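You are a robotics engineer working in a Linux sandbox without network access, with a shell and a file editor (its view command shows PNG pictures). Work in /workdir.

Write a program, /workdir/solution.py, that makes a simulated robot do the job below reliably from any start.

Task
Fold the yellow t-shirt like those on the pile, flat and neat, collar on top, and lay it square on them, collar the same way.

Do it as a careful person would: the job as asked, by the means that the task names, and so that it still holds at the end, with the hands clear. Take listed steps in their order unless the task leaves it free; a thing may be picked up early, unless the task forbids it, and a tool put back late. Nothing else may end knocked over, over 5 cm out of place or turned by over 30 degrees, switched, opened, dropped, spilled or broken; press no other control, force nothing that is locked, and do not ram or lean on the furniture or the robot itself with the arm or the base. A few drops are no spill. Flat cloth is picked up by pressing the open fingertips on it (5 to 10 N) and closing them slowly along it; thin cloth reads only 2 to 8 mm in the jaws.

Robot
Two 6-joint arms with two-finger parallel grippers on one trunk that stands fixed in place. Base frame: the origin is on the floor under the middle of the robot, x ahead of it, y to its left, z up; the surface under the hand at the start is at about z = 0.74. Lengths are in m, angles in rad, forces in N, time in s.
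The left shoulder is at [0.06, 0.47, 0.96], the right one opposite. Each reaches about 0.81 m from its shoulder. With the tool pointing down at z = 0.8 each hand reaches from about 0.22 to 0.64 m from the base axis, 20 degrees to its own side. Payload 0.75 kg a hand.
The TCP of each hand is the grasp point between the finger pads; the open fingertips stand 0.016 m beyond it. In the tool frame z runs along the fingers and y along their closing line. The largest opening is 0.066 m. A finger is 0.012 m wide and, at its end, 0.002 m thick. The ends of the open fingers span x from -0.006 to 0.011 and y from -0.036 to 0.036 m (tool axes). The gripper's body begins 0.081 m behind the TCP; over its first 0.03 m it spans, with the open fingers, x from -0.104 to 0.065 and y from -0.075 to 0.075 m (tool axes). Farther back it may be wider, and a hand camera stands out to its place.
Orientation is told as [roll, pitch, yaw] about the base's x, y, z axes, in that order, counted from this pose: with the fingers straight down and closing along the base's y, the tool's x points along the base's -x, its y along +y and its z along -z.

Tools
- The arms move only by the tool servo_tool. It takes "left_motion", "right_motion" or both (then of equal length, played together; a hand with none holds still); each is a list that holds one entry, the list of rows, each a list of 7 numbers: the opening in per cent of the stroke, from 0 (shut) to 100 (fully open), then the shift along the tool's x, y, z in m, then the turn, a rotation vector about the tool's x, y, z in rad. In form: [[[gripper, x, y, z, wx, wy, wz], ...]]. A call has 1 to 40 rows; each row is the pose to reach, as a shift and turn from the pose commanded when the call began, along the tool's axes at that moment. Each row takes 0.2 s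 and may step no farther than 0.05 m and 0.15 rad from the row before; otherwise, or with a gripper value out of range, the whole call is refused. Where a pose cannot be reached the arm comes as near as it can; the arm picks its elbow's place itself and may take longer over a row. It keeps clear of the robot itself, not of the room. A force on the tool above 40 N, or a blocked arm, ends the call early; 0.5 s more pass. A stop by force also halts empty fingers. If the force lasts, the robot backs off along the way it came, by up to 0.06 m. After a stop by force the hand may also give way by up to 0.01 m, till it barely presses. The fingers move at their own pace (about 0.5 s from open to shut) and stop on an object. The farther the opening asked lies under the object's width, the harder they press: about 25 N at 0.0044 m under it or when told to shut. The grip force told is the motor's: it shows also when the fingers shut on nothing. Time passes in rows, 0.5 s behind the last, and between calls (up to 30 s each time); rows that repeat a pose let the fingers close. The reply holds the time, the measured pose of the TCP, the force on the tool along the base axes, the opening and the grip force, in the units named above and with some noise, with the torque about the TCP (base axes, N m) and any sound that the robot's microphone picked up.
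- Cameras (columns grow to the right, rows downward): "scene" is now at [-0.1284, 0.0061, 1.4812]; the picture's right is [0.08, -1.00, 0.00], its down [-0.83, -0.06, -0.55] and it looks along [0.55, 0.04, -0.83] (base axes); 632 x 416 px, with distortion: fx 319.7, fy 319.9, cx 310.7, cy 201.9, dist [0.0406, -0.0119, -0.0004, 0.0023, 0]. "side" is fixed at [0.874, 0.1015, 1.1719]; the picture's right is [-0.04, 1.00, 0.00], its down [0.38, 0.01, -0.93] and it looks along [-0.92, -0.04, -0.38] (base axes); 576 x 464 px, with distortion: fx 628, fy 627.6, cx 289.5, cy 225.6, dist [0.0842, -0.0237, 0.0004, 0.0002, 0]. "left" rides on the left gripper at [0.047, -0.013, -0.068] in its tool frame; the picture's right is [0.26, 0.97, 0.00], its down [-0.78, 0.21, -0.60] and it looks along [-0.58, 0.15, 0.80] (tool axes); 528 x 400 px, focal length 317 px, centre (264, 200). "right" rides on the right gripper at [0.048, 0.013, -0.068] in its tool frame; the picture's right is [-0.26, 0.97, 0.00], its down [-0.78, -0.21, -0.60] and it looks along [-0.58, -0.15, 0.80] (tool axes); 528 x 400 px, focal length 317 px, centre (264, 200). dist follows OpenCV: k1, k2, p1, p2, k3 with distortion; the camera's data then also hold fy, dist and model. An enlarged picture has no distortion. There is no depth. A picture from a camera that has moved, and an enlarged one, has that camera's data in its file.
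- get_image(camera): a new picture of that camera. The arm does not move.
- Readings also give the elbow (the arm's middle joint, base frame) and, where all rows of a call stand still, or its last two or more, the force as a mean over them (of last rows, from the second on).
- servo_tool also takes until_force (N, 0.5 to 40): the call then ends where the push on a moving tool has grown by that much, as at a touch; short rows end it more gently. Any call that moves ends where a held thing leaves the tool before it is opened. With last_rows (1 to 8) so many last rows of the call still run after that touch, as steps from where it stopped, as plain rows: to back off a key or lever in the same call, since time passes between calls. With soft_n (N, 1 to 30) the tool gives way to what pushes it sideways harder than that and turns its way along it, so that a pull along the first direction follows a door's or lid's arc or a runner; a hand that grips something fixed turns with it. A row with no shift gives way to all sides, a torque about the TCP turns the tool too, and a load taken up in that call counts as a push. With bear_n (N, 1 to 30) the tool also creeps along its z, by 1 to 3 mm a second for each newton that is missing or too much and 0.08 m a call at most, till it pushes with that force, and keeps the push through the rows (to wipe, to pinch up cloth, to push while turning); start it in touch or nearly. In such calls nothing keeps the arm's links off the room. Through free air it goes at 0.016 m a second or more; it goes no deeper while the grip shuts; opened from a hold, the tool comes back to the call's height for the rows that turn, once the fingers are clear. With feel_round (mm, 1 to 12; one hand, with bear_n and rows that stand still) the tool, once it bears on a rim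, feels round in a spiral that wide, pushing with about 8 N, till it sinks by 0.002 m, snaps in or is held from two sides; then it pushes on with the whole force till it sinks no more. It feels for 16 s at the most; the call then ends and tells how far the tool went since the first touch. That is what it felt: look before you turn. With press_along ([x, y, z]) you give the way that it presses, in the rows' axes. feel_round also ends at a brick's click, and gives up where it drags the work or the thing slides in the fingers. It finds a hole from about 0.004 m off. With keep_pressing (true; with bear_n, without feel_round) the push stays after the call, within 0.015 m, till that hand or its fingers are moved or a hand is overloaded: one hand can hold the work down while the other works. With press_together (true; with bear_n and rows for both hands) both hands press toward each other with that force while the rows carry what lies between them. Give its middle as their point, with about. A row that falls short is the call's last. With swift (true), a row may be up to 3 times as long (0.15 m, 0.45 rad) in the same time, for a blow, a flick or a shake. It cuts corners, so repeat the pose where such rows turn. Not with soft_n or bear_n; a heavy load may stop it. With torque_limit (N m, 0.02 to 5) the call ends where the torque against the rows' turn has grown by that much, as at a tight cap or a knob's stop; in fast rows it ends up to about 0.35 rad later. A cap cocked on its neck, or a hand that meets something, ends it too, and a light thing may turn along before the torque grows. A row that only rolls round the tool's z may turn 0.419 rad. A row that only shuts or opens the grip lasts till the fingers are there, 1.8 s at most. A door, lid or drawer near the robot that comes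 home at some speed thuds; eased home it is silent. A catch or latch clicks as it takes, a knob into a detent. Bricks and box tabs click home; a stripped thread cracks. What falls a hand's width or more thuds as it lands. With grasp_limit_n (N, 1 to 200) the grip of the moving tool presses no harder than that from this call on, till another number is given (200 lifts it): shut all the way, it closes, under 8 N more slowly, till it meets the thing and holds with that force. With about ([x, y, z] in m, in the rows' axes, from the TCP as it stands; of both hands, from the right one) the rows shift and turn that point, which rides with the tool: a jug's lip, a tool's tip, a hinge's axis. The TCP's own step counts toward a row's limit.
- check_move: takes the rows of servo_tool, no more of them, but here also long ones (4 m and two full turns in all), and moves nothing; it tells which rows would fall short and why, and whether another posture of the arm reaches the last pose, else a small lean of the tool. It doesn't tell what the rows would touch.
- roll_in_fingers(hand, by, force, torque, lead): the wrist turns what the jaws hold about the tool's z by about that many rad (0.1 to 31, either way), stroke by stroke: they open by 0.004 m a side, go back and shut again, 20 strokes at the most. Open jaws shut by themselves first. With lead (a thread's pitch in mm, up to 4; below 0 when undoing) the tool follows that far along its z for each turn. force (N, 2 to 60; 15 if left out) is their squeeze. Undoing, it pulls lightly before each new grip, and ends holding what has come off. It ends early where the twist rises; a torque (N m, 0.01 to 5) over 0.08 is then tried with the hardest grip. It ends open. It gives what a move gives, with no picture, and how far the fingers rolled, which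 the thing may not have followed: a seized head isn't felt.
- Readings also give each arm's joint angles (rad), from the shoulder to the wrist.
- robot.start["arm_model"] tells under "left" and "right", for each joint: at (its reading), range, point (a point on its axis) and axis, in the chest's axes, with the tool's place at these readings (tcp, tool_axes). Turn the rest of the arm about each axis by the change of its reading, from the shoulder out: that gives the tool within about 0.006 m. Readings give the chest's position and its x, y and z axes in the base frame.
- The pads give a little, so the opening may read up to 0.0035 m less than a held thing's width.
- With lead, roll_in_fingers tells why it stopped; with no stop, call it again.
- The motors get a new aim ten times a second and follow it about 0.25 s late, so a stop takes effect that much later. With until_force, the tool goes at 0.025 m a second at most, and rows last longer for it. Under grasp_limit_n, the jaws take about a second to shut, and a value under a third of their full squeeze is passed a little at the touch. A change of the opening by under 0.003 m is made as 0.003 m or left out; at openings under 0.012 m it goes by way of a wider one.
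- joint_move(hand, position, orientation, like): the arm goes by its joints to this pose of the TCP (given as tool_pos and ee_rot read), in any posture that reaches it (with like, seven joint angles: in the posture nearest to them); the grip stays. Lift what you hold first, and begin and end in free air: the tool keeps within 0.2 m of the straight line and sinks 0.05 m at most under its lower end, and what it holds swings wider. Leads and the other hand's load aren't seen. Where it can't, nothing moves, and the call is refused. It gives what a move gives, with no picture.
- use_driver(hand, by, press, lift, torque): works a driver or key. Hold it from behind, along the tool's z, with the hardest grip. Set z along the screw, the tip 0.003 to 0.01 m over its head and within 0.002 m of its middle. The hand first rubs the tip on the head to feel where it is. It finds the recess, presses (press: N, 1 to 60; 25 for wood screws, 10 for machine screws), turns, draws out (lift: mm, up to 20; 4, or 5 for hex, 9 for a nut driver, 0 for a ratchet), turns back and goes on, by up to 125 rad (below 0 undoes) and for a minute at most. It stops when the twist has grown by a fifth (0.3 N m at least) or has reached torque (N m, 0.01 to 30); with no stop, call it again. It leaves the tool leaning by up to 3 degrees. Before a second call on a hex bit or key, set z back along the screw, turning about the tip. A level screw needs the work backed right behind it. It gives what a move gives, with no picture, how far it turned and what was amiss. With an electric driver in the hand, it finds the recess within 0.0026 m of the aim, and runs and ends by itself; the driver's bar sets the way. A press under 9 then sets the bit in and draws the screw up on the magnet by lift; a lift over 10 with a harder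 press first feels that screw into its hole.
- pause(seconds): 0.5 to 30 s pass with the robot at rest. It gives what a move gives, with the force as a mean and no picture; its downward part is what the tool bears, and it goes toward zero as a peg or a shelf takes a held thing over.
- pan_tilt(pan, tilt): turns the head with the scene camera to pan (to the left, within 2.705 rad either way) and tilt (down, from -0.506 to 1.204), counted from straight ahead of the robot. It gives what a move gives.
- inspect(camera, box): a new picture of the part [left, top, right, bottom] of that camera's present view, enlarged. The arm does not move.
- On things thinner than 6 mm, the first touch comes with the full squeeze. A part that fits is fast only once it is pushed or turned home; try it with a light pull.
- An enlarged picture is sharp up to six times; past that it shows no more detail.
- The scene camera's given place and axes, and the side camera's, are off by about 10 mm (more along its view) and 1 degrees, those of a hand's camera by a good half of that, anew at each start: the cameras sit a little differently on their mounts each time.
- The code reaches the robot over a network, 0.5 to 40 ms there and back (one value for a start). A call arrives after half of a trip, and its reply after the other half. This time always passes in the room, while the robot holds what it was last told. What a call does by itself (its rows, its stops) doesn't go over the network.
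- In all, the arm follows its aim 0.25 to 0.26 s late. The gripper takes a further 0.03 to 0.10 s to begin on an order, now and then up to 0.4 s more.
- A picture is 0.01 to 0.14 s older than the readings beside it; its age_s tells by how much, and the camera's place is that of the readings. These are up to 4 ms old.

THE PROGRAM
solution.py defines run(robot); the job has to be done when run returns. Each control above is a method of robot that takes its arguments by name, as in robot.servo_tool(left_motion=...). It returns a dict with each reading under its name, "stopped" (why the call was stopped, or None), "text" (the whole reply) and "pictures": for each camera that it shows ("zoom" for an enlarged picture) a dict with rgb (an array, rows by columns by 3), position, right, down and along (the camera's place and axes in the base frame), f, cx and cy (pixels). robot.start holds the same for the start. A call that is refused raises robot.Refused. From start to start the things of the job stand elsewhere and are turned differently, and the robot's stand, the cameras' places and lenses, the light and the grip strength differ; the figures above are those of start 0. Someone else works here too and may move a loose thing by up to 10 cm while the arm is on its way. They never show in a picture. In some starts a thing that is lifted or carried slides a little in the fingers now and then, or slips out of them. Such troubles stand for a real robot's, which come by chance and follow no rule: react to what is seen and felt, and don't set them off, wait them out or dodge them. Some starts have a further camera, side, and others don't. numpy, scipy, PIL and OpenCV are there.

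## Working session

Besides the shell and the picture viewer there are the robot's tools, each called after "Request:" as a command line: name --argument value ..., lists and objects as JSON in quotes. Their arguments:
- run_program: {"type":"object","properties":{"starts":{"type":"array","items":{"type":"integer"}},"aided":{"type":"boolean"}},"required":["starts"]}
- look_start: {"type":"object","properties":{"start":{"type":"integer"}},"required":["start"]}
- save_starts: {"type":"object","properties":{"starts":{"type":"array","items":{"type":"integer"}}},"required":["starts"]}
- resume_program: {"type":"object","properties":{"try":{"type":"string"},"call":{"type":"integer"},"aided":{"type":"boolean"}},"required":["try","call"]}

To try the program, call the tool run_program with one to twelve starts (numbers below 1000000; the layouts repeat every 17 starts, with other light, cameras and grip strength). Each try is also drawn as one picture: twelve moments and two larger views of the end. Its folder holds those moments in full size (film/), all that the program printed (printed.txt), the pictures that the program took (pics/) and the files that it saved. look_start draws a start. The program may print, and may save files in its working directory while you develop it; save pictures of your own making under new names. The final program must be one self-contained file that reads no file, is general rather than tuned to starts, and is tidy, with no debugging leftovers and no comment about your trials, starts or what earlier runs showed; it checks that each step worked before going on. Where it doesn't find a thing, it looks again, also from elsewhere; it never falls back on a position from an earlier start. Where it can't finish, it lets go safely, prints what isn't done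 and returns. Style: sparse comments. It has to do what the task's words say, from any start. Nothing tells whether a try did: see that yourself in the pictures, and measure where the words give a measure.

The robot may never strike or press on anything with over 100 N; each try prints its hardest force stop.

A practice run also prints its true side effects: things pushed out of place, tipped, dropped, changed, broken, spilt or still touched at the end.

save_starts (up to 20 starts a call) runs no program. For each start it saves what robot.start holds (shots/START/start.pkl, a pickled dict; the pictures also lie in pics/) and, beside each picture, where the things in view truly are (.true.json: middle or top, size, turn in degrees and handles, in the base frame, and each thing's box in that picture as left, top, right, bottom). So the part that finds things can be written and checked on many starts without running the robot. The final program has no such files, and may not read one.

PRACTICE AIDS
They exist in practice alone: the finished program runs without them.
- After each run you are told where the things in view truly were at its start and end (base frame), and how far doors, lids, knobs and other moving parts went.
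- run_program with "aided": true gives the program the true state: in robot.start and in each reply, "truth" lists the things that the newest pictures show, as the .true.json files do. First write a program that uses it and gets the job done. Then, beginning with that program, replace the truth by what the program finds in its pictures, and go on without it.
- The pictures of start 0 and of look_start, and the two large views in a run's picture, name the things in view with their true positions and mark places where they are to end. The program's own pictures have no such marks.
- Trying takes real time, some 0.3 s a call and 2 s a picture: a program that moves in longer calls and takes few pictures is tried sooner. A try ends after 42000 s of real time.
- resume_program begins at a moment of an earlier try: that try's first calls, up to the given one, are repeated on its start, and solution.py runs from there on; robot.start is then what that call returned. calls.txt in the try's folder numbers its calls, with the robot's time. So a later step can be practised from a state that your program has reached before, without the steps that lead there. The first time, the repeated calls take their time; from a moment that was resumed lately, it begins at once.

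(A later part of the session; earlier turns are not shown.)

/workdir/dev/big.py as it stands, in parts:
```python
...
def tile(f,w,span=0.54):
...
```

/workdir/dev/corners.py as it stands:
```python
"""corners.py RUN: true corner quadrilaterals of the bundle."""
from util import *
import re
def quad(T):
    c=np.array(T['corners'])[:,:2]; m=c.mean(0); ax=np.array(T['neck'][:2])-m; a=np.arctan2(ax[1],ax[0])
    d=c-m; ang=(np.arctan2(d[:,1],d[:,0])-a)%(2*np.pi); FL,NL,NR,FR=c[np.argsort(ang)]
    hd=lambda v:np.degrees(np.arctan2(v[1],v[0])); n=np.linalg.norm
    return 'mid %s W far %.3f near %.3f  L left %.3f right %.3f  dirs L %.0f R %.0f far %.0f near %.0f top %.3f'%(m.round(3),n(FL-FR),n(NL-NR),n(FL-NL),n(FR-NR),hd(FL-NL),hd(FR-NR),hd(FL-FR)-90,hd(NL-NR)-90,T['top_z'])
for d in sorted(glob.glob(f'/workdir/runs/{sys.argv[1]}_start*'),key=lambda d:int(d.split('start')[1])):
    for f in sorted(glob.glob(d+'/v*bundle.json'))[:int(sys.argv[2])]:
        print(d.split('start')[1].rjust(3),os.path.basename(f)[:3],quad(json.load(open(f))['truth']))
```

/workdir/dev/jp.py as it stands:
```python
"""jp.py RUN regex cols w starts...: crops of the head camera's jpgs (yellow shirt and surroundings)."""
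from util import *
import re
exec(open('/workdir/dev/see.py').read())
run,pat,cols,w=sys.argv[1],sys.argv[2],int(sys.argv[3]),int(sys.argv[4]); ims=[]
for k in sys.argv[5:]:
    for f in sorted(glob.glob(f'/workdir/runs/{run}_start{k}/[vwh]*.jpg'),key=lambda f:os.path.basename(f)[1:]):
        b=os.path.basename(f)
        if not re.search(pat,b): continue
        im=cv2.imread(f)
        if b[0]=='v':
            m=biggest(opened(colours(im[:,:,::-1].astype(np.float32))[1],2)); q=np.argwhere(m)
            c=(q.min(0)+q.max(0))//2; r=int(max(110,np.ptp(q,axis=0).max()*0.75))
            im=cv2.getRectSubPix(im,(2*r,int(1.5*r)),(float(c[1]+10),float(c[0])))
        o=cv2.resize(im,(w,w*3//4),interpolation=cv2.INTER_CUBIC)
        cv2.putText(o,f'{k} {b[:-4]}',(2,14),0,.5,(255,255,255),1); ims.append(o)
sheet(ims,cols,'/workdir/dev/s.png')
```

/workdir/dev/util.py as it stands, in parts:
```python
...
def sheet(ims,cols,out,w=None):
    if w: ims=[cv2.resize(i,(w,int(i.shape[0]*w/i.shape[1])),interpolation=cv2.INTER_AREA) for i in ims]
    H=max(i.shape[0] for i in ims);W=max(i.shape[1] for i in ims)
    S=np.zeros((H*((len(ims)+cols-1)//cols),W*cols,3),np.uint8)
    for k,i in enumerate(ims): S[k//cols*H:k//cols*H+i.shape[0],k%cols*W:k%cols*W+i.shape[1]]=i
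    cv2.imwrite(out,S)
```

```bash
cd /workdir/runs; for k in 35 36 39 40 41 42 43 45 46 47 48 49; do echo "== $k"; grep -E "^(landing|hem end|bundle|FAILED|STOP|LOST)" 014_start$k/log.txt | cut -c1-150; grep "   profile" 014_start$k/log.txt | tail -2;  done
```

```text
== 35
hem end -0.409 [ 0.678 -0.001] goal [0.666 0.004] from [0.294 0.016] collar 0.023 station -0.025 width 0.188
landing G [0.016 0.032] got 0.173 off [ 0.002 -0.001] [0.0036, 0.0022]
landing H [0.016 0.034] got 0.175 off [-0.001 -0.001] [0.0035, 0.0022]
landing L [0.027 0.075] got 0.176 off [0. 0.] [0.0035, 0.0022]
landing M [0.005 0.034] got 0.173 off [-0.003  0.   ] [0.0034, 0.0022]
landing F [0.018 0.058] got 0.175 off [ 0.002 -0.001] [0.0034, 0.0022]
landing N [0.008 0.057] got 0.174 off [-0.002 -0.001] [0.0034, 0.0021]
landing G [0.019 0.068] got 0.175 off [-0.001 -0.001] [0.0033, 0.0021]
landing N [0.007 0.064] got 0.171 off [-0.002 -0.001] [0.0032, 0.0022]
landing G [0.016 0.074] got 0.174 off [-0.001 -0.002] [0.0031, 0.0021]
bundle [ 0.611 -0.026] -4 [0.221 0.296] on pile [0.39  0.263] -35
bundle [ 0.396 -0.4  ] 31 [0.213 0.264] on pile [0.014 0.053] 1
   profile left [93, 91, 87, 82, 80, 80, 78, 79]
   profile right [95, 95, 90, 94, 94, 91, 89, 79]
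== 36
hem end -0.401 [0.67  0.001] goal [0.659 0.017] from [0.296 0.017] collar 0.022 station -0.026 width 0.187
landing H [0.002 0.008] got 0.166 off [-0.003  0.001] [0.0039, 0.0029]
landing L [0.    0.007] got 0.174 off [0.    0.001] [0.0039, 0.0029]
landing N [0.001 0.007] got 0.17 off [-0.002  0.   ] [0.0039, 0.0029]
landing F [0.006 0.007] got 0.171 off [-0.001  0.   ] [0.0039, 0.0029]
landing M [0.004 0.008] got 0.169 off [-0.002  0.001] [0.0039, 0.0029]
landing G [0.01  0.007] got 0.17 off [0.    0.001] [0.0038, 0.0029]
bundle [0.602 0.031] -4 [0.223 0.234] on pile [0.302 0.301] -26
bundle [0.595 0.03 ] -3 [0.237 0.232] on pile [0.295 0.303] -24
bundle [ 0.379 -0.331] 57 [0.266 0.245] on pile [-0.037  0.045] 36
   profile left [91, 89, 85, 81, 79, 104, 136, 141]
   profile right [95, 93, 89, 88, 88, 86, 81, 81]
== 39
hem end -0.404 [0.667 0.003] goal [0.661 0.004] from [0.286 0.015] collar 0.019 station -0.023 width 0.178
landing L [0.031 0.005] got 0.165 off [ 0.002 -0.001] [0.0038, 0.0038]
landing N [0.029 0.004] got 0.163 off [0. 0.] [0.0035, 0.0035]
landing H [0.027 0.002] got 0.163 off [0. 0.] [0.0035, 0.0035]
landing F [0.028 0.003] got 0.162 off [0.002 0.   ] [0.003, 0.0035]
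landing M [0.029 0.003] got 0.166 off [-0.001 -0.001] [0.0022, 0.0035]
landing G [0.037 0.002] got 0.163 off [ 0.003 -0.001] [0.0022, 0.0035]
landing G [0.027 0.002] got 0.162 off [ 0.002 -0.001] [0.0022, 0.0032]
landing N [0.03  0.002] got 0.164 off [0.001 0.   ] [0.0022, 0.0032]
landing G [0.032 0.001] got 0.161 off [0.003 0.   ] [0.0022, 0.0024]
bundle [0.598 0.015] 1 [0.233 0.276] on pile [0.076 0.554] 15
bundle [ 0.41  -0.477] -10 [0.195 0.33 ] on pile [0.01  0.031] 4
   profile left [88, 86, 83, 82, 83, 107, 129, 134]
   profile right [90, 91, 92, 92, 96, 98, 105, 106]
== 40
hem end -0.408 [0.67  0.009] goal [0.667 0.008] from [ 0.289 -0.005] collar 0.021 station -0.027 width 0.194
landing N [0.007 0.003] got 0.177 off [ 0.    -0.001] [0.0018, 0.0032]
landing M [0.001 0.004] got 0.177 off [-0.002  0.   ] [0.0018, 0.0032]
landing G [0.004 0.011] got 0.175 off [-0.001 -0.001] [0.0018, 0.0032]
landing H [0.004 0.008] got 0.175 off [-0.003  0.   ] [0.0018, 0.0032]
landing F [0.    0.011] got 0.172 off [-0.001 -0.001] [0.0018, 0.0032]
landing L [0.001 0.012] got 0.179 off [ 0.001 -0.002] [0.0018, 0.0032]
landing G [0.001 0.013] got 0.175 off [0. 0.] [0.0018, 0.0032]
landing N [0.    0.013] got 0.173 off [ 0.    -0.001] [0.0018, 0.0032]
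landing G [0.    0.013] got 0.177 off [-0.001 -0.002] [0.0018, 0.0029]
bundle [0.603 0.038] 9 [0.233 0.299] on pile [0.003 0.466] 34
bundle [0.599 0.031] 5 [0.249 0.293] on pile [0.003 0.458] 30
bundle [ 0.386 -0.364] -15 [0.251 0.285] on pile [-0.022  0.01 ] 10
   profile left [93, 93, 88, 83, 82, 78, 75, 73]
   profile right [102, 102, 101, 95, 94, 89, 86, 81]
== 41
hem end -0.41 [0.68  0.003] goal [0.662 0.015] from [0.302 0.015] collar 0.022 station -0.033 width 0.183
landing M [0.001 0.008] got 0.175 off [-0.003  0.002] [0.004, 0.0031]
landing F [0.009 0.008] got 0.177 off [-0.002  0.001] [0.004, 0.0029]
landing L [0.014 0.038] got 0.178 off [-0.002  0.001] [0.004, 0.0027]
landing G [0.013 0.038] got 0.175 off [0.002 0.001] [0.004, 0.0025]
landing H [0.013 0.006] got 0.177 off [-0.002  0.   ] [0.004, 0.0025]
landing N [0.014 0.022] got 0.178 off [-0.001  0.   ] [0.004, 0.0025]
landing G [0.019 0.038] got 0.179 off [-0.002  0.001] [0.004, 0.0025]
landing N [0.014 0.043] got 0.176 off [-0.002  0.001] [0.004, 0.0025]
landing G [0.013 0.052] got 0.176 off [-0.001  0.002] [0.004, 0.0025]
bundle [ 0.604 -0.003] -3 [0.22 0.27] on pile [0.005 0.51 ] 21
bundle [ 0.416 -0.382] -14 [0.21  0.395] on pile [-0.013  0.087] 10
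   profile left [92, 95, 94, 90, 89, 85, 84, 77]
   profile right [90, 89, 86, 87, 89, 89, 90, 92]
== 42
hem end -0.407 [ 0.674 -0.006] goal [ 0.662 -0.004] from [0.29  0.017] collar 0.025 station -0.023 width 0.186
landing F [0.003 0.006] got 0.176 off [0. 0.] [0.0031, 0.0038]
landing G [0.01  0.006] got 0.175 off [-0.001  0.   ] [0.0029, 0.0026]
landing N [0.008 0.01 ] got 0.175 off [-0.001  0.001] [0.0029, 0.0026]
landing L [0.007 0.006] got 0.173 off [ 0.001 -0.001] [0.0026, 0.0026]
landing H [0.007 0.006] got 0.174 off [-0.001  0.   ] [0.0024, 0.0024]
landing M [0.003 0.007] got 0.177 off [-0.003 -0.001] [0.0024, 0.0024]
bundle [0.61  0.001] -2 [0.22  0.206] on pile [0.187 0.331] -17
bundle [ 0.48  -0.323] 52 [0.249 0.247] on pile [-0.019  0.049] 37
   profile left [99, 98, 93, 92, 92, 92, 87, 89]
   profile right [85, 83, 78, 76, 74, 80, 85, 84]
== 43
hem end -0.413 [0.678 0.011] goal [0.666 0.012] from [0.293 0.008] collar 0.02 station -0.028 width 0.18
landing G [0.005 0.   ] got 0.164 off [-0.001 -0.002] [0.0043, 0.0043]
landing M [0.005 0.001] got 0.164 off [-0.004 -0.002] [0.0043, 0.0039]
landing H [0.006 0.001] got 0.161 off [-0.003 -0.002] [0.0039, 0.0039]
landing N [0.006 0.001] got 0.164 off [-0.002 -0.003] [0.0039, 0.0039]
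landing L [0.011 0.002] got 0.166 off [ 0.    -0.002] [0.0039, 0.0035]
landing F [0.011 0.002] got 0.164 off [ 0.    -0.002] [0.0039, 0.0023]
bundle [0.62  0.015] 0 [0.22 0.21] on pile [0.332 0.181] -25
bundle [0.611 0.015] 0 [0.234 0.21 ] on pile [0.324 0.184] -25
bundle [ 0.361 -0.269] 43 [0.229 0.232] on pile [-0.023  0.034] 18
   profile left [96, 98, 95, 92, 93, 90, 85, 78]
   profile right [84, 83, 83, 88, 91, 91, 84, 75]
== 45
hem end -0.406 [ 0.673 -0.002] goal [0.676 0.001] from [0.287 0.004] collar 0.021 station -0.021 width 0.18
landing L [0.008 0.015] got 0.175 off [-0.001 -0.001] [0.0026, 0.003]
landing F [0.01  0.012] got 0.175 off [ 0.003 -0.001] [0.0026, 0.003]
landing M [0.022 0.012] got 0.177 off [-0.004 -0.002] [0.0026, 0.003]
landing H [0.016 0.006] got 0.171 off [-0.001  0.   ] [0.0026, 0.003]
landing N [0.018 0.007] got 0.173 off [-0.001 -0.001] [0.0026, 0.0026]
landing G [0.014 0.007] got 0.174 off [0.001 0.   ] [0.0023, 0.0026]
landing G [0.015 0.007] got 0.175 off [0.002 0.   ] [0.0023, 0.0026]
landing N [0.018 0.008] got 0.176 off [ 0.    -0.002] [0.0023, 0.0026]
landing G [0.01 0.01] got 0.172 off [ 0.001 -0.001] [0.0023, 0.0026]
bundle [0.607 0.027] 9 [0.232 0.29 ] on pile [-0.055  0.438] 35
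bundle [ 0.458 -0.374] -17 [0.219 0.321] on pile [-0.015  0.011] 9
   profile left [90, 90, 84, 86, 89, 91, 92, 90]
   profile right [90, 87, 81, 77, 79, 80, 82, 77]
== 46
hem end -0.405 [0.662 0.004] goal [0.651 0.012] from [0.28  0.025] collar 0.025 station -0.023 width 0.187
landing N [0.004 0.009] got 0.178 off [ 0.001 -0.001] [0.0025, 0.0037]
landing H [0.025 0.01 ] got 0.175 off [-0.004  0.001] [0.0025, 0.0035]
landing F [0.027 0.01 ] got 0.178 off [-0.001  0.001] [0.0025, 0.0035]
landing G [0.026 0.011] got 0.176 off [0. 0.] [0.0025, 0.0035]
landing M [0.025 0.009] got 0.175 off [-0.003 -0.001] [0.0025, 0.0035]
landing L [0.035 0.003] got 0.174 off [ 0.    -0.001] [0.0025, 0.0035]
landing G [0.033 0.002] got 0.173 off [0. 0.] [0.0025, 0.0035]
landing N [0.024 0.002] got 0.178 off [-0.002  0.002] [0.0025, 0.0035]
landing G [0.035 0.004] got 0.175 off [-0.001  0.   ] [0.0025, 0.0035]
bundle [0.597 0.016] -3 [0.223 0.269] on pile [0.166 0.363] -7
bundle [ 0.473 -0.258] -1 [0.214 0.405] on pile [0.02 0.1 ] -5
   profile left [100, 98, 90, 86, 82, 88, 118, 122]
   profile right [87, 85, 83, 81, 79, 77, 80, 80]
== 47
hem end -0.41 [ 0.676 -0.004] goal [ 0.657 -0.008] from [ 0.301 -0.006] collar 0.02 station -0.035 width 0.176
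landing M [0.    0.002] got 0.157 off [-0.002 -0.001] [0.0041, 0.0031]
landing G [0.001 0.003] got 0.158 off [ 0.    -0.001] [0.0041, 0.0031]
landing L [0.062 0.017] got 0.159 off [ 0.    -0.002] [0.0041, 0.0031]
landing F [0.039 0.015] got 0.159 off [ 0.002 -0.001] [0.0041, 0.0031]
landing H [0.022 0.011] got 0.158 off [-0.002  0.   ] [0.0041, 0.0031]
landing N [0.009 0.003] got 0.159 off [-0.001 -0.002] [0.0041, 0.0031]
bundle [ 0.614 -0.005] 2 [0.227 0.205] on pile [-0.034  0.39 ] 23
bundle [ 0.502 -0.373] -20 [0.215 0.205] on pile [-0.001  0.006] 2
   profile left [85, 89, 91, 93, 93, 94, 94, 90]
   profile right [90, 88, 84, 80, 82, 85, 87, 85]
== 48
hem end -0.41 [0.684 0.016] goal [0.672 0.013] from [0.301 0.032] collar 0.021 station -0.027 width 0.165
landing F [0.008 0.005] got 0.157 off [ 0.    -0.001] [0.0029, 0.0029]
landing N [0.011 0.008] got 0.154 off [-0.001 -0.001] [0.0029, 0.0029]
landing H [0.015 0.008] got 0.153 off [-0.003 -0.001] [0.0027, 0.0029]
landing M [0.01  0.008] got 0.157 off [-0.002 -0.002] [0.0027, 0.0029]
landing L [0.014 0.009] got 0.156 off [ 0.    -0.001] [0.0027, 0.0029]
landing G [0.013 0.009] got 0.155 off [ 0.001 -0.002] [0.0029, 0.0029]
landing G [0.014 0.009] got 0.156 off [-0.001 -0.002] [0.0027, 0.0029]
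landing N [0.013 0.01 ] got 0.154 off [ 0.    -0.002] [0.0027, 0.0029]
landing G [0.013 0.009] got 0.154 off [0.001 0.   ] [0.0027, 0.0029]
bundle [0.61  0.015] 0 [0.228 0.226] on pile [0.312 0.14 ] -30
bundle [ 0.394 -0.261] 37 [0.216 0.255] on pile [-0.014  0.011] 7
   profile left [79, 86, 89, 91, 90, 87, 84, 80]
   profile right [90, 86, 84, 86, 89, 93, 92, 87]
== 49
hem end -0.418 [0.674 0.003] goal [0.671 0.   ] from [0.283 0.003] collar 0.022 station -0.026 width 0.182
landing H [0.008 0.004] got 0.177 off [-0.004  0.   ] [0.0022, 0.004]
landing M [0.007 0.006] got 0.177 off [-0.002  0.   ] [0.0022, 0.0038]
landing F [0.014 0.011] got 0.177 off [ 0.001 -0.001] [0.0022, 0.0038]
landing N [0.011 0.011] got 0.176 off [ 0.    -0.001] [0.0022, 0.0038]
landing G [0.012 0.012] got 0.176 off [ 0.    -0.001] [0.0022, 0.0038]
landing L [0.014 0.012] got 0.179 off [ 0.001 -0.001] [0.0022, 0.0038]
landing G [0.001 0.012] got 0.178 off [0. 0.] [0.002, 0.0038]
bundle [0.597 0.028] -1 [0.232 0.285] on pile [0.079 0.415] 9
bundle [0.593 0.03 ] 0 [0.234 0.292] on pile [0.075 0.417] 10
bundle [ 0.422 -0.346] 0 [0.236 0.312] on pile [-0.03   0.017] 10
   profile left [91, 97, 92, 87, 83, 81, 79, 74]
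   profile right [97, 94, 91, 91, 90, 87, 87, 87]
```

```bash
cd /workdir/dev; cat > land.py <<'E'
"""land.py RUN regex cols w starts: one row a start, the last strip and then the matching views."""
from util import *
import re,big
run,pat,cols,w=sys.argv[1],sys.argv[2],int(sys.argv[3]),int(sys.argv[4]); ims=[]
for k in sys.argv[5:]:
    d=f'/workdir/runs/{run}_start{k}'
    row=sorted(glob.glob(d+'/v*sides_raw.png'))[-1:]+[f for f in sorted(glob.glob(d+'/v*_raw.png')) if re.search(pat,os.path.basename(f))]
    row=[big.tile(f,w) for f in row[:cols]]
    ims+=row+[np.zeros((w,w,3),np.uint8)]*(cols-len(row))
sheet(ims,cols,'/workdir/dev/s.png')
E
python3 land.py 014 landed 7 250 35 36 39 40 41 42
```

```text
(no output)
```

View /workdir/dev/s.png

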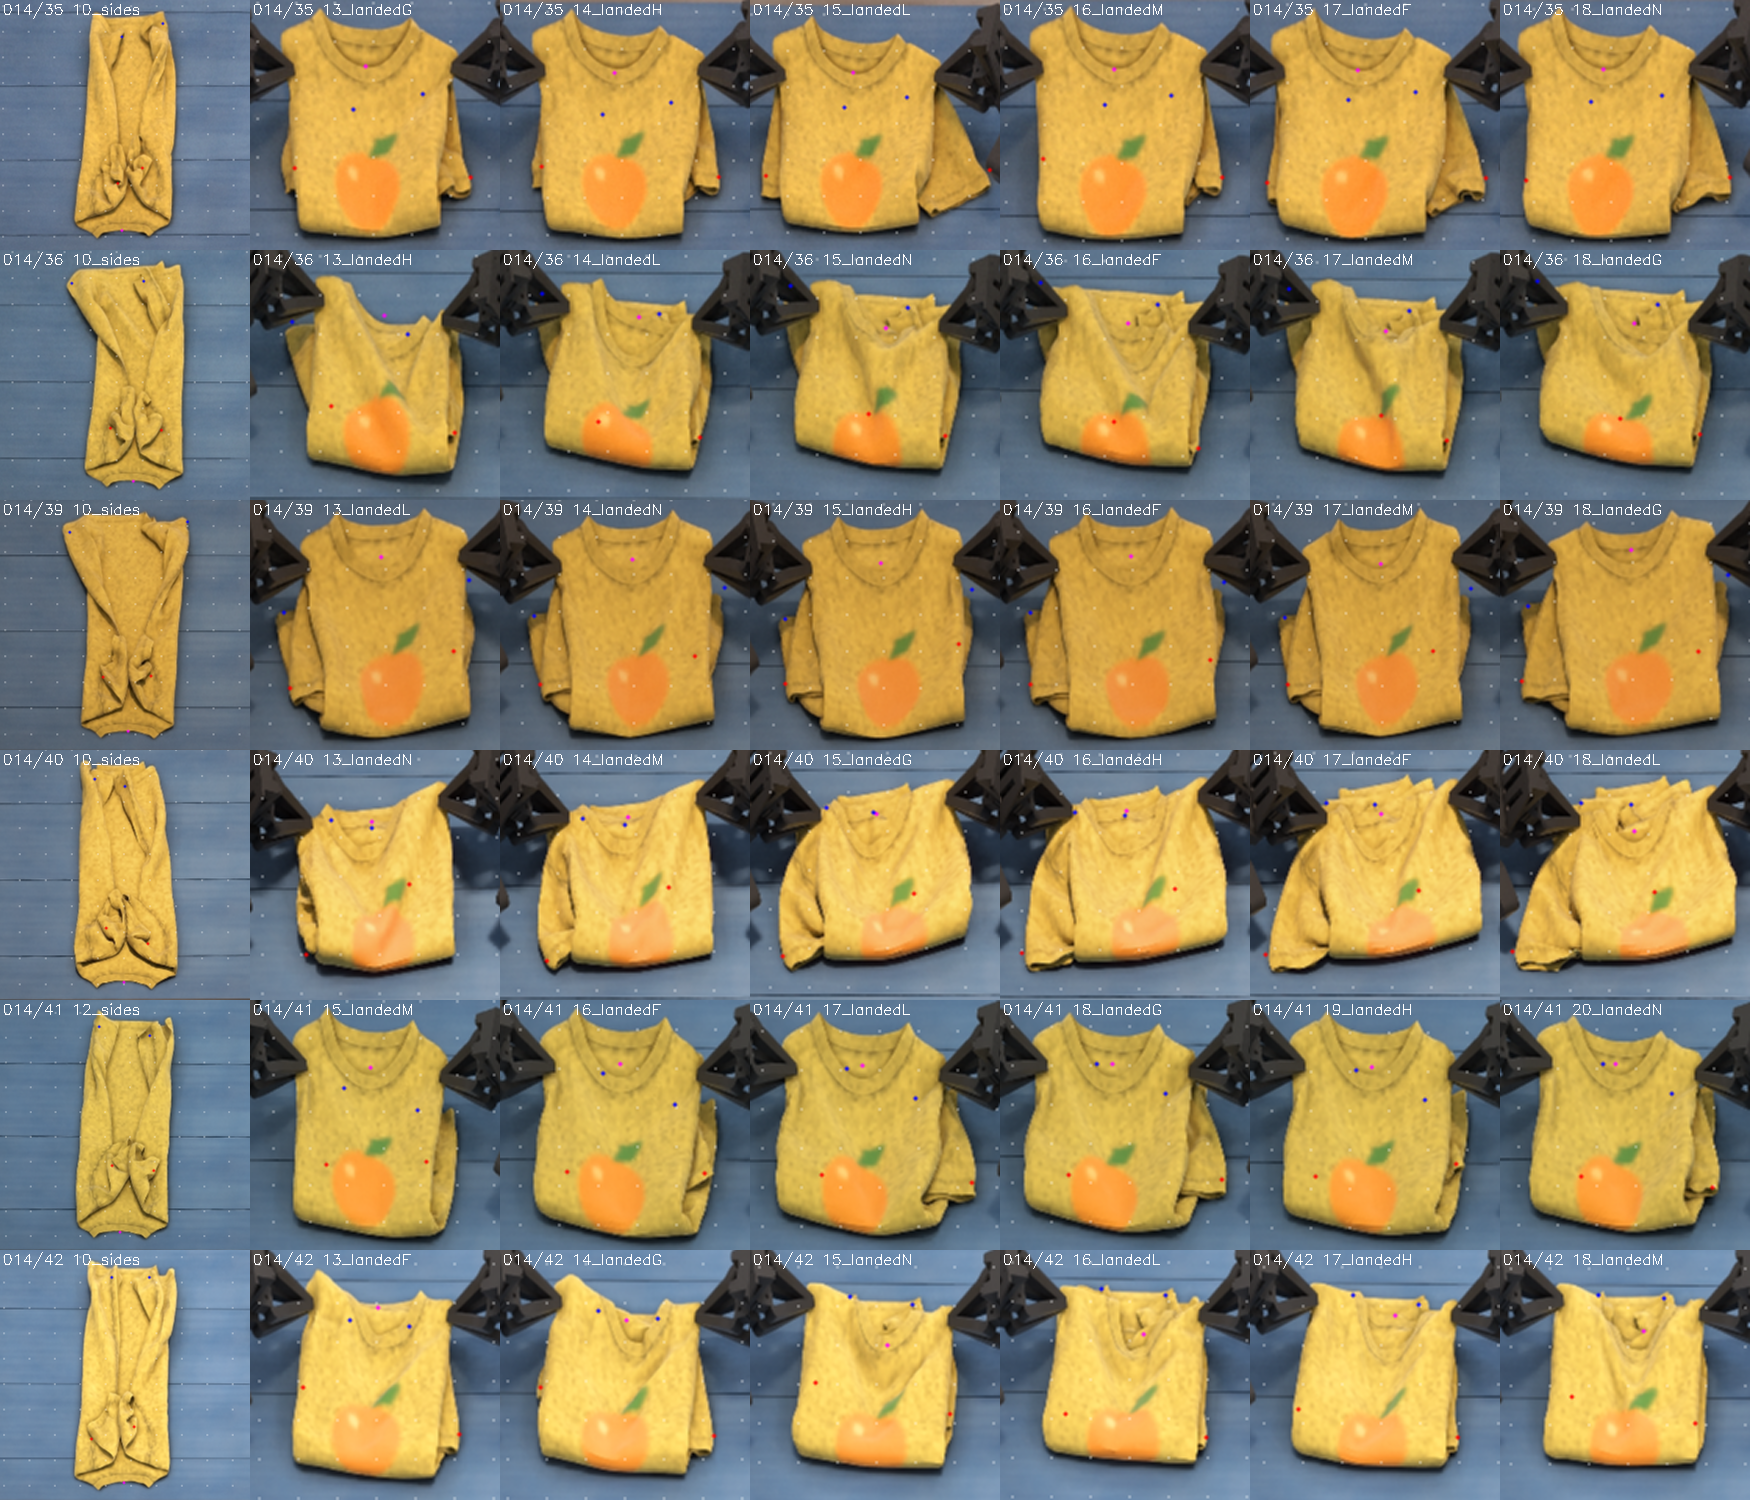

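```bash
cd /workdir/dev; python3 land.py 014 landed 7 250 43 45 46 47 48 49; cp s.png s1.png; python3 big.py 014 '^v.*(bundle|there)_raw' 8 220; python3 corners.py 014 3
```

```text
 35 v23 mid [ 0.624 -0.022] W far 0.239 near 0.292  L left 0.197 right 0.111  dirs L -1 R 27 far -11 near 10 top 0.782
 35 v29 mid [ 0.402 -0.418] W far 0.218 near 0.190  L left 0.180 right 0.180  dirs L 29 R 20 far 25 near 25 top 0.815
 36 v20 mid [0.608 0.032] W far 0.227 near 0.197  L left 0.197 right 0.219  dirs L 3 R -6 far -5 near -11 top 0.782
 36 v22 mid [0.603 0.031] W far 0.226 near 0.197  L left 0.205 right 0.226  dirs L 3 R -5 far -4 near -11 top 0.781
 36 v28 mid [ 0.379 -0.321] W far 0.228 near 0.196  L left 0.185 right 0.188  dirs L -50 R -60 far -39 near -37 top 0.824
 39 v23 mid [0.594 0.015] W far 0.271 near 0.272  L left 0.109 right 0.179  dirs L -7 R -4 far 8 near -7 top 0.788
 39 v29 mid [ 0.417 -0.475] W far 0.282 near 0.293  L left 0.099 right 0.163  dirs L -18 R -12 far -5 near -18 top 0.825
 40 v23 mid [0.61  0.036] W far 0.182 near 0.293  L left 0.216 right 0.219  dirs L -12 R 18 far 11 near 7 top 0.785
 40 v25 mid [0.607 0.034] W far 0.181 near 0.291  L left 0.220 right 0.223  dirs L -11 R 18 far 11 near 8 top 0.785
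 40 v31 mid [ 0.38  -0.375] W far 0.243 near 0.275  L left 0.209 right 0.145  dirs L -29 R -18 far -32 near -18 top 0.824
 41 v25 mid [0.615 0.002] W far 0.207 near 0.275  L left 0.181 right 0.149  dirs L -8 R 17 far -4 near 4 top 0.791
 41 v31 mid [ 0.408 -0.39 ] W far 0.370 near 0.324  L left 0.195 right 0.081  dirs L 4 R 5 far -28 near -11 top 0.811
 42 v20 mid [0.614 0.008] W far 0.180 near 0.197  L left 0.201 right 0.215  dirs L -4 R 1 far -1 near -5 top 0.782
 42 v26 mid [ 0.476 -0.346] W far 0.257 near 0.197  L left 0.194 right 0.140  dirs L 43 R 25 far 22 near 34 top 0.815
 43 v19 mid [0.622 0.022] W far 0.158 near 0.198  L left 0.202 right 0.214  dirs L 2 R 13 far 5 near 2 top 0.786
 43 v21 mid [0.615 0.022] W far 0.156 near 0.198  L left 0.209 right 0.221  dirs L 2 R 13 far 4 near 1 top 0.779
 43 v27 mid [ 0.358 -0.282] W far 0.212 near 0.186  L left 0.206 right 0.169  dirs L 44 R 38 far 29 near 39 top 0.818
 45 v23 mid [0.618 0.004] W far 0.139 near 0.234  L left 0.202 right 0.218  dirs L -6 R 21 far 15 near 8 top 0.786
 45 v29 mid [ 0.439 -0.376] W far 0.320 near 0.255  L left 0.092 right 0.131  dirs L 11 R -24 far -5 near -13 top 0.818
 46 v23 mid [0.608 0.025] W far 0.238 near 0.273  L left 0.153 right 0.200  dirs L -2 R 8 far 2 near -8 top 0.782
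 46 v29 mid [ 0.46  -0.284] W far 0.397 near 0.364  L left 0.191 right 0.047  dirs L -1 R 0 far -25 near -3 top 0.806
 47 v19 mid [ 0.61  -0.005] W far 0.183 near 0.199  L left 0.193 right 0.193  dirs L -1 R 3 far 0 near 0 top 0.790
 47 v25 mid [ 0.509 -0.373] W far 0.188 near 0.185  L left 0.193 right 0.150  dirs L -20 R -23 far -20 near -7 top 0.826
 48 v22 mid [0.614 0.01 ] W far 0.147 near 0.217  L left 0.194 right 0.208  dirs L -13 R 8 far 6 near -0 top 0.785
 48 v28 mid [ 0.401 -0.271] W far 0.168 near 0.217  L left 0.196 right 0.188  dirs L 25 R 40 far 34 near 36 top 0.815
 49 v20 mid [0.598 0.02 ] W far 0.167 near 0.287  L left 0.202 right 0.190  dirs L -26 R 10 far 4 near 1 top 0.782
 49 v22 mid [0.594 0.023] W far 0.167 near 0.286  L left 0.202 right 0.201  dirs L -28 R 7 far 6 near -1 top 0.774
 49 v28 mid [ 0.436 -0.357] W far 0.223 near 0.292  L left 0.193 right 0.147  dirs L -16 R 6 far -6 near 3 top 0.813
```

View /workdir/dev/s1.png

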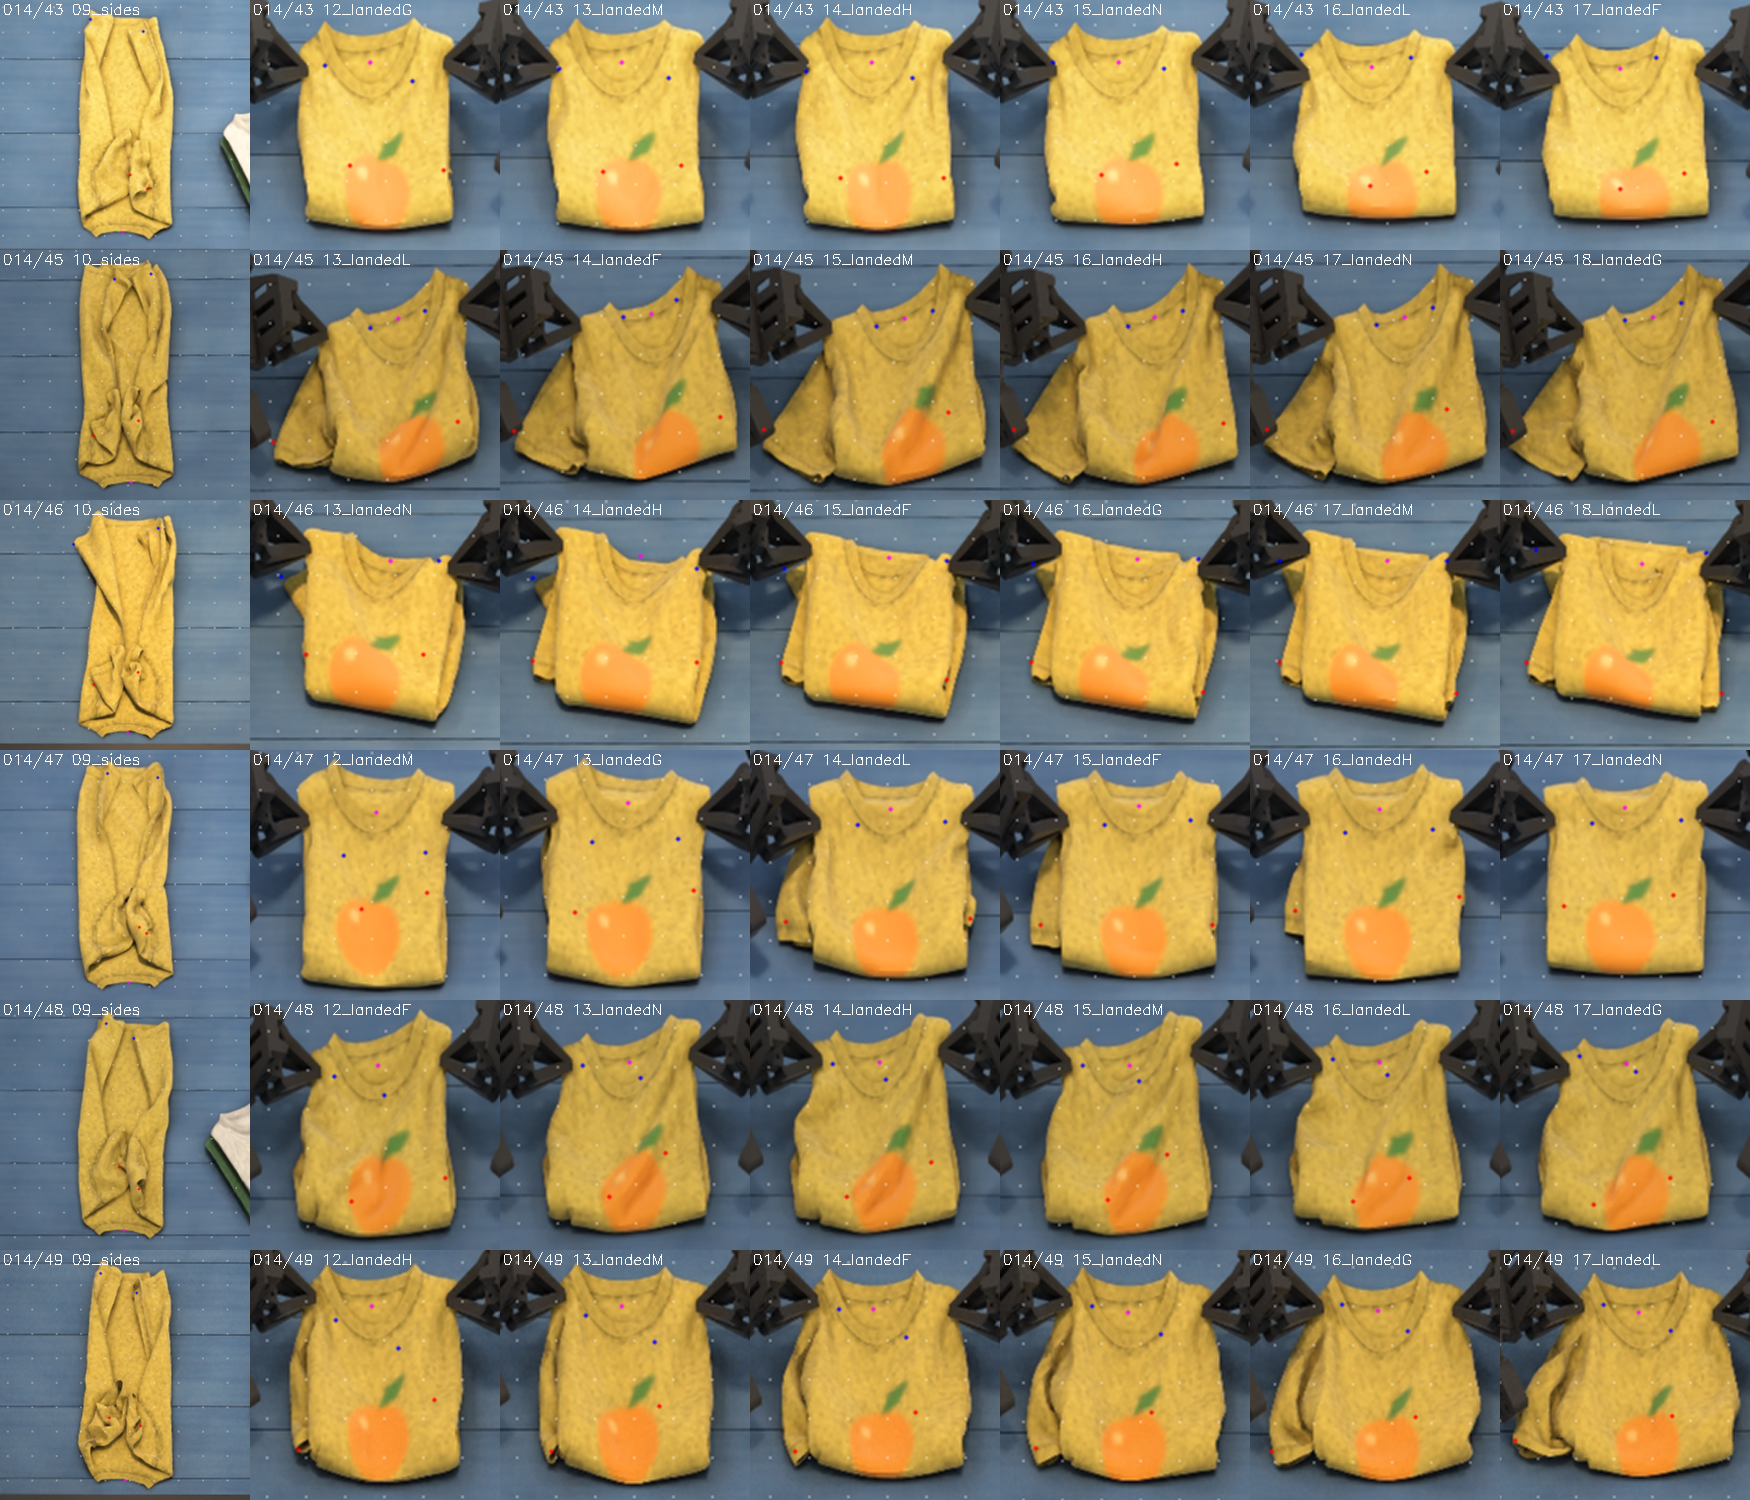

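View /workdir/dev/s.png

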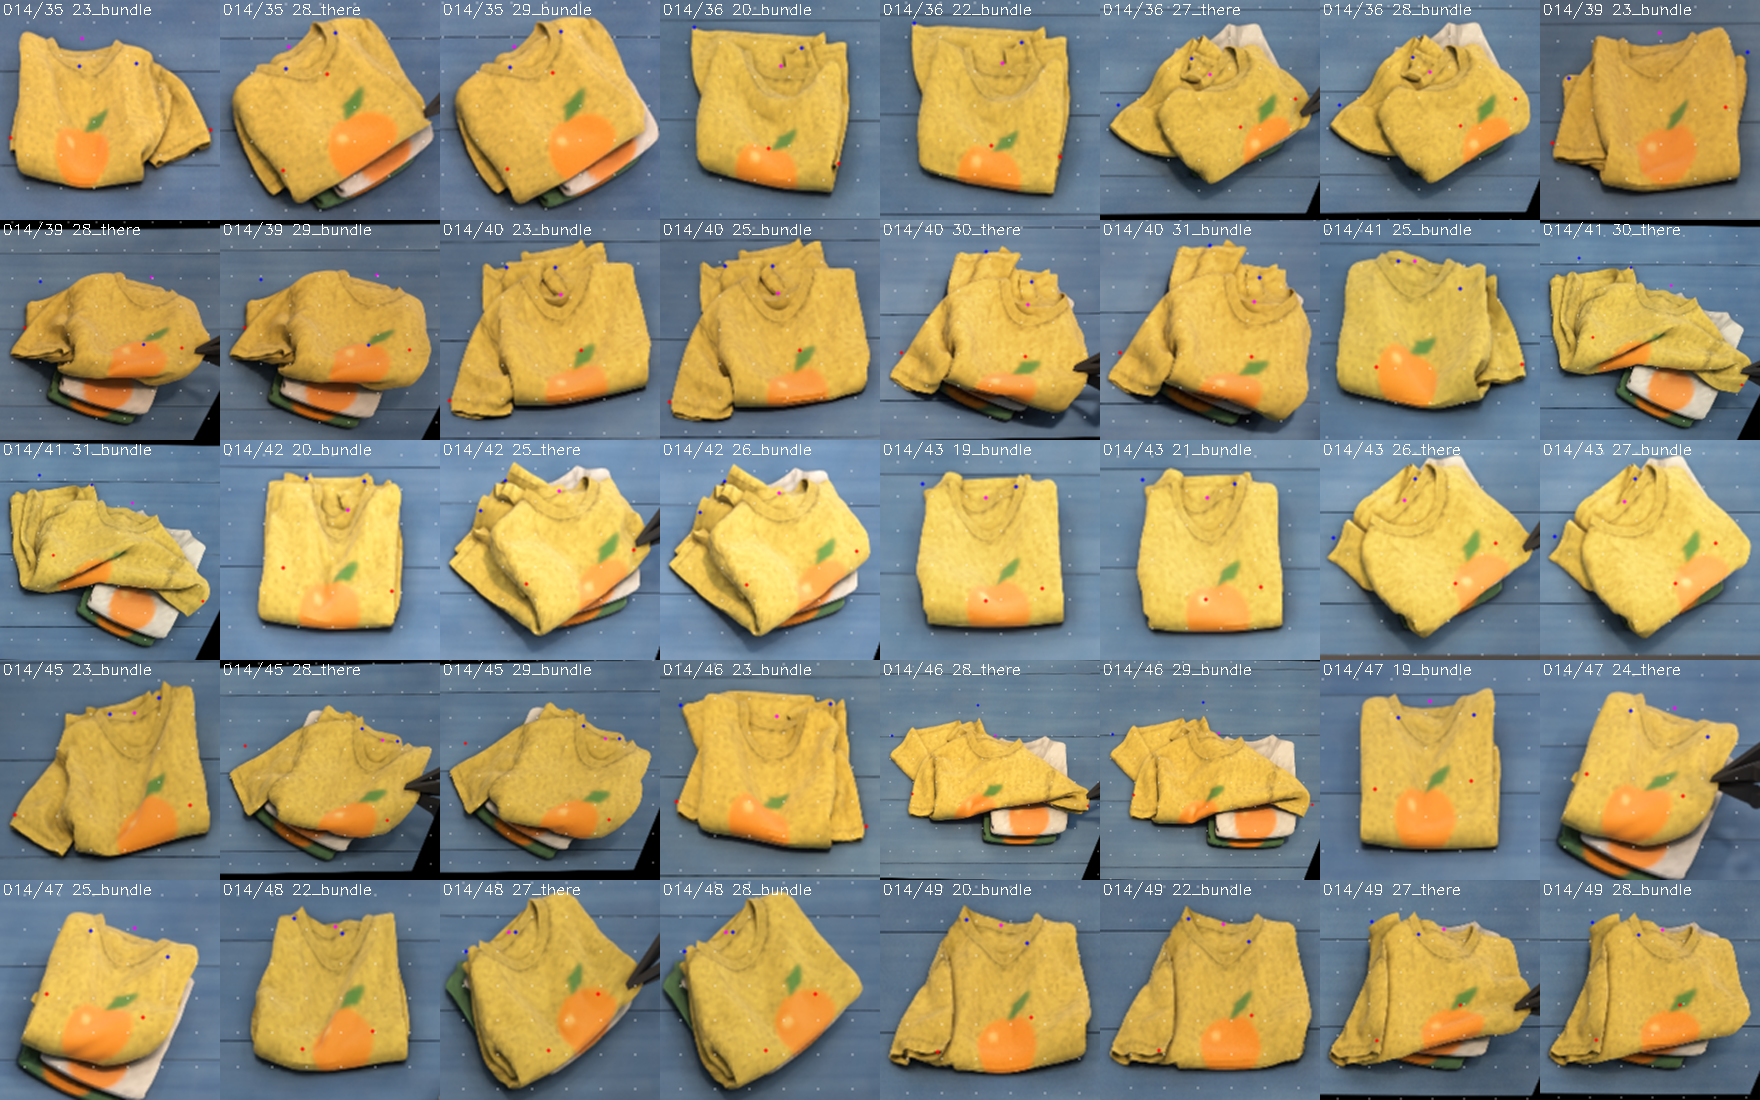

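```bash
cd /workdir/dev; sed -n '/def tow/,/def nudge/p' job_012.py | head -90; python3 jp.py 012 '^v.*(towing|bundle|hang|hung)' 6 280 7 13 10 16
```

```text
    def tow(self, view, frame, edge, inward, goal, ground, height):
        """Takes the folded shirt by its edge and draws it to the frame goal; gives the heading it should have."""
        hold = self.take_edge(view, frame, edge, inward, ground)
        cost, frames = tow_path(frame, hold, goal)
        log('tow', hold.round(3), 'cost', round(cost, 2), 'to', round(np.degrees(frames[-1].angle)), 'want', round(np.degrees(goal.angle)), 'tip', frame.local(self.tip('right')).round(3))  #D
        z, yaw = self.pile.z, self.yaw['right'] - frame.angle

        def pose(f, lifted):
            tilt = 0.9 if inward @ spin(f.angle).T @ outward('right', f(hold)) > -0.5 else 0.5
            return f(hold), lifted, tool(yaw + f.angle, tilt * spin(f.angle) @ inward)
        legs = []
        for f in frames[2::2] if np.linalg.norm(frame(hold) - goal(hold)) > 0.12 else frames[5::5]:
            gone, left = np.linalg.norm(f(hold) - frame(hold)), np.linalg.norm(f(hold) - goal(hold))
            top = z + 0.025 + height * np.clip(left / 0.1 - 0.3, 0, 1)
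            legs.append({'right': self.place('right', *pose(f, min(top, ground + 0.035 + 0.8 * gone)))})
        for part in np.array_split(legs, 3 if len(legs) > 5 else 1):  #D
            self.carry(list(part), step=0.03)  #D
            shot(self, 'towing')  #D
        self.set_down({'right': pose(frames[-1], z + 0.014)})
        self.unclasp()
        return frames[-1].angle

    def hang(self, view, frame, size, goal):
        hold = self.take_edge(view, frame, A(-size[0] / 2, 0), A(1, 0), TABLE)
        yaw, z = self.yaw['right'] - frame.angle, self.pile.z
        self.carry([{'right': self.place('right', frame(hold + A(x, 0)), TABLE + up, tool(yaw + frame.angle, tilt * way(frame.angle)))}
                    for x, up, tilt in ((0.0, 0.07, 0.6), (0.02, 0.16, 0.4), (0.04, 0.27, 0.1))], step=0.04)
        shot(self, 'towing')  #D
        far, end = goal(A(0.14, 0)), goal(hold)
        self.carry([{'right': self.place('right', far, z + 0.22, tool(yaw + goal.angle))}, {'right': (None,), 'rows': 2}], step=0.04)
        legs = [{'right': self.place('right', xy, up, tool(yaw + goal.angle, tilt * way(goal.angle)))}
                for (xy, up), tilt in zip(trail(far, end, z + 0.2, z + 0.025), (0.3, 0.6, 0.8, 0.8))]
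        self.carry(legs[:2], step=0.03)
        shot(self, 'towing')  #D
        self.carry(legs[2:], step=0.03)
        shot(self, 'towing')  #D
        self.set_down({'right': (end, z + 0.014, tool(yaw + goal.angle, 0.8 * way(goal.angle)))})
        self.unclasp()
        return goal.angle

    def nudge(self, frame, goal):
```

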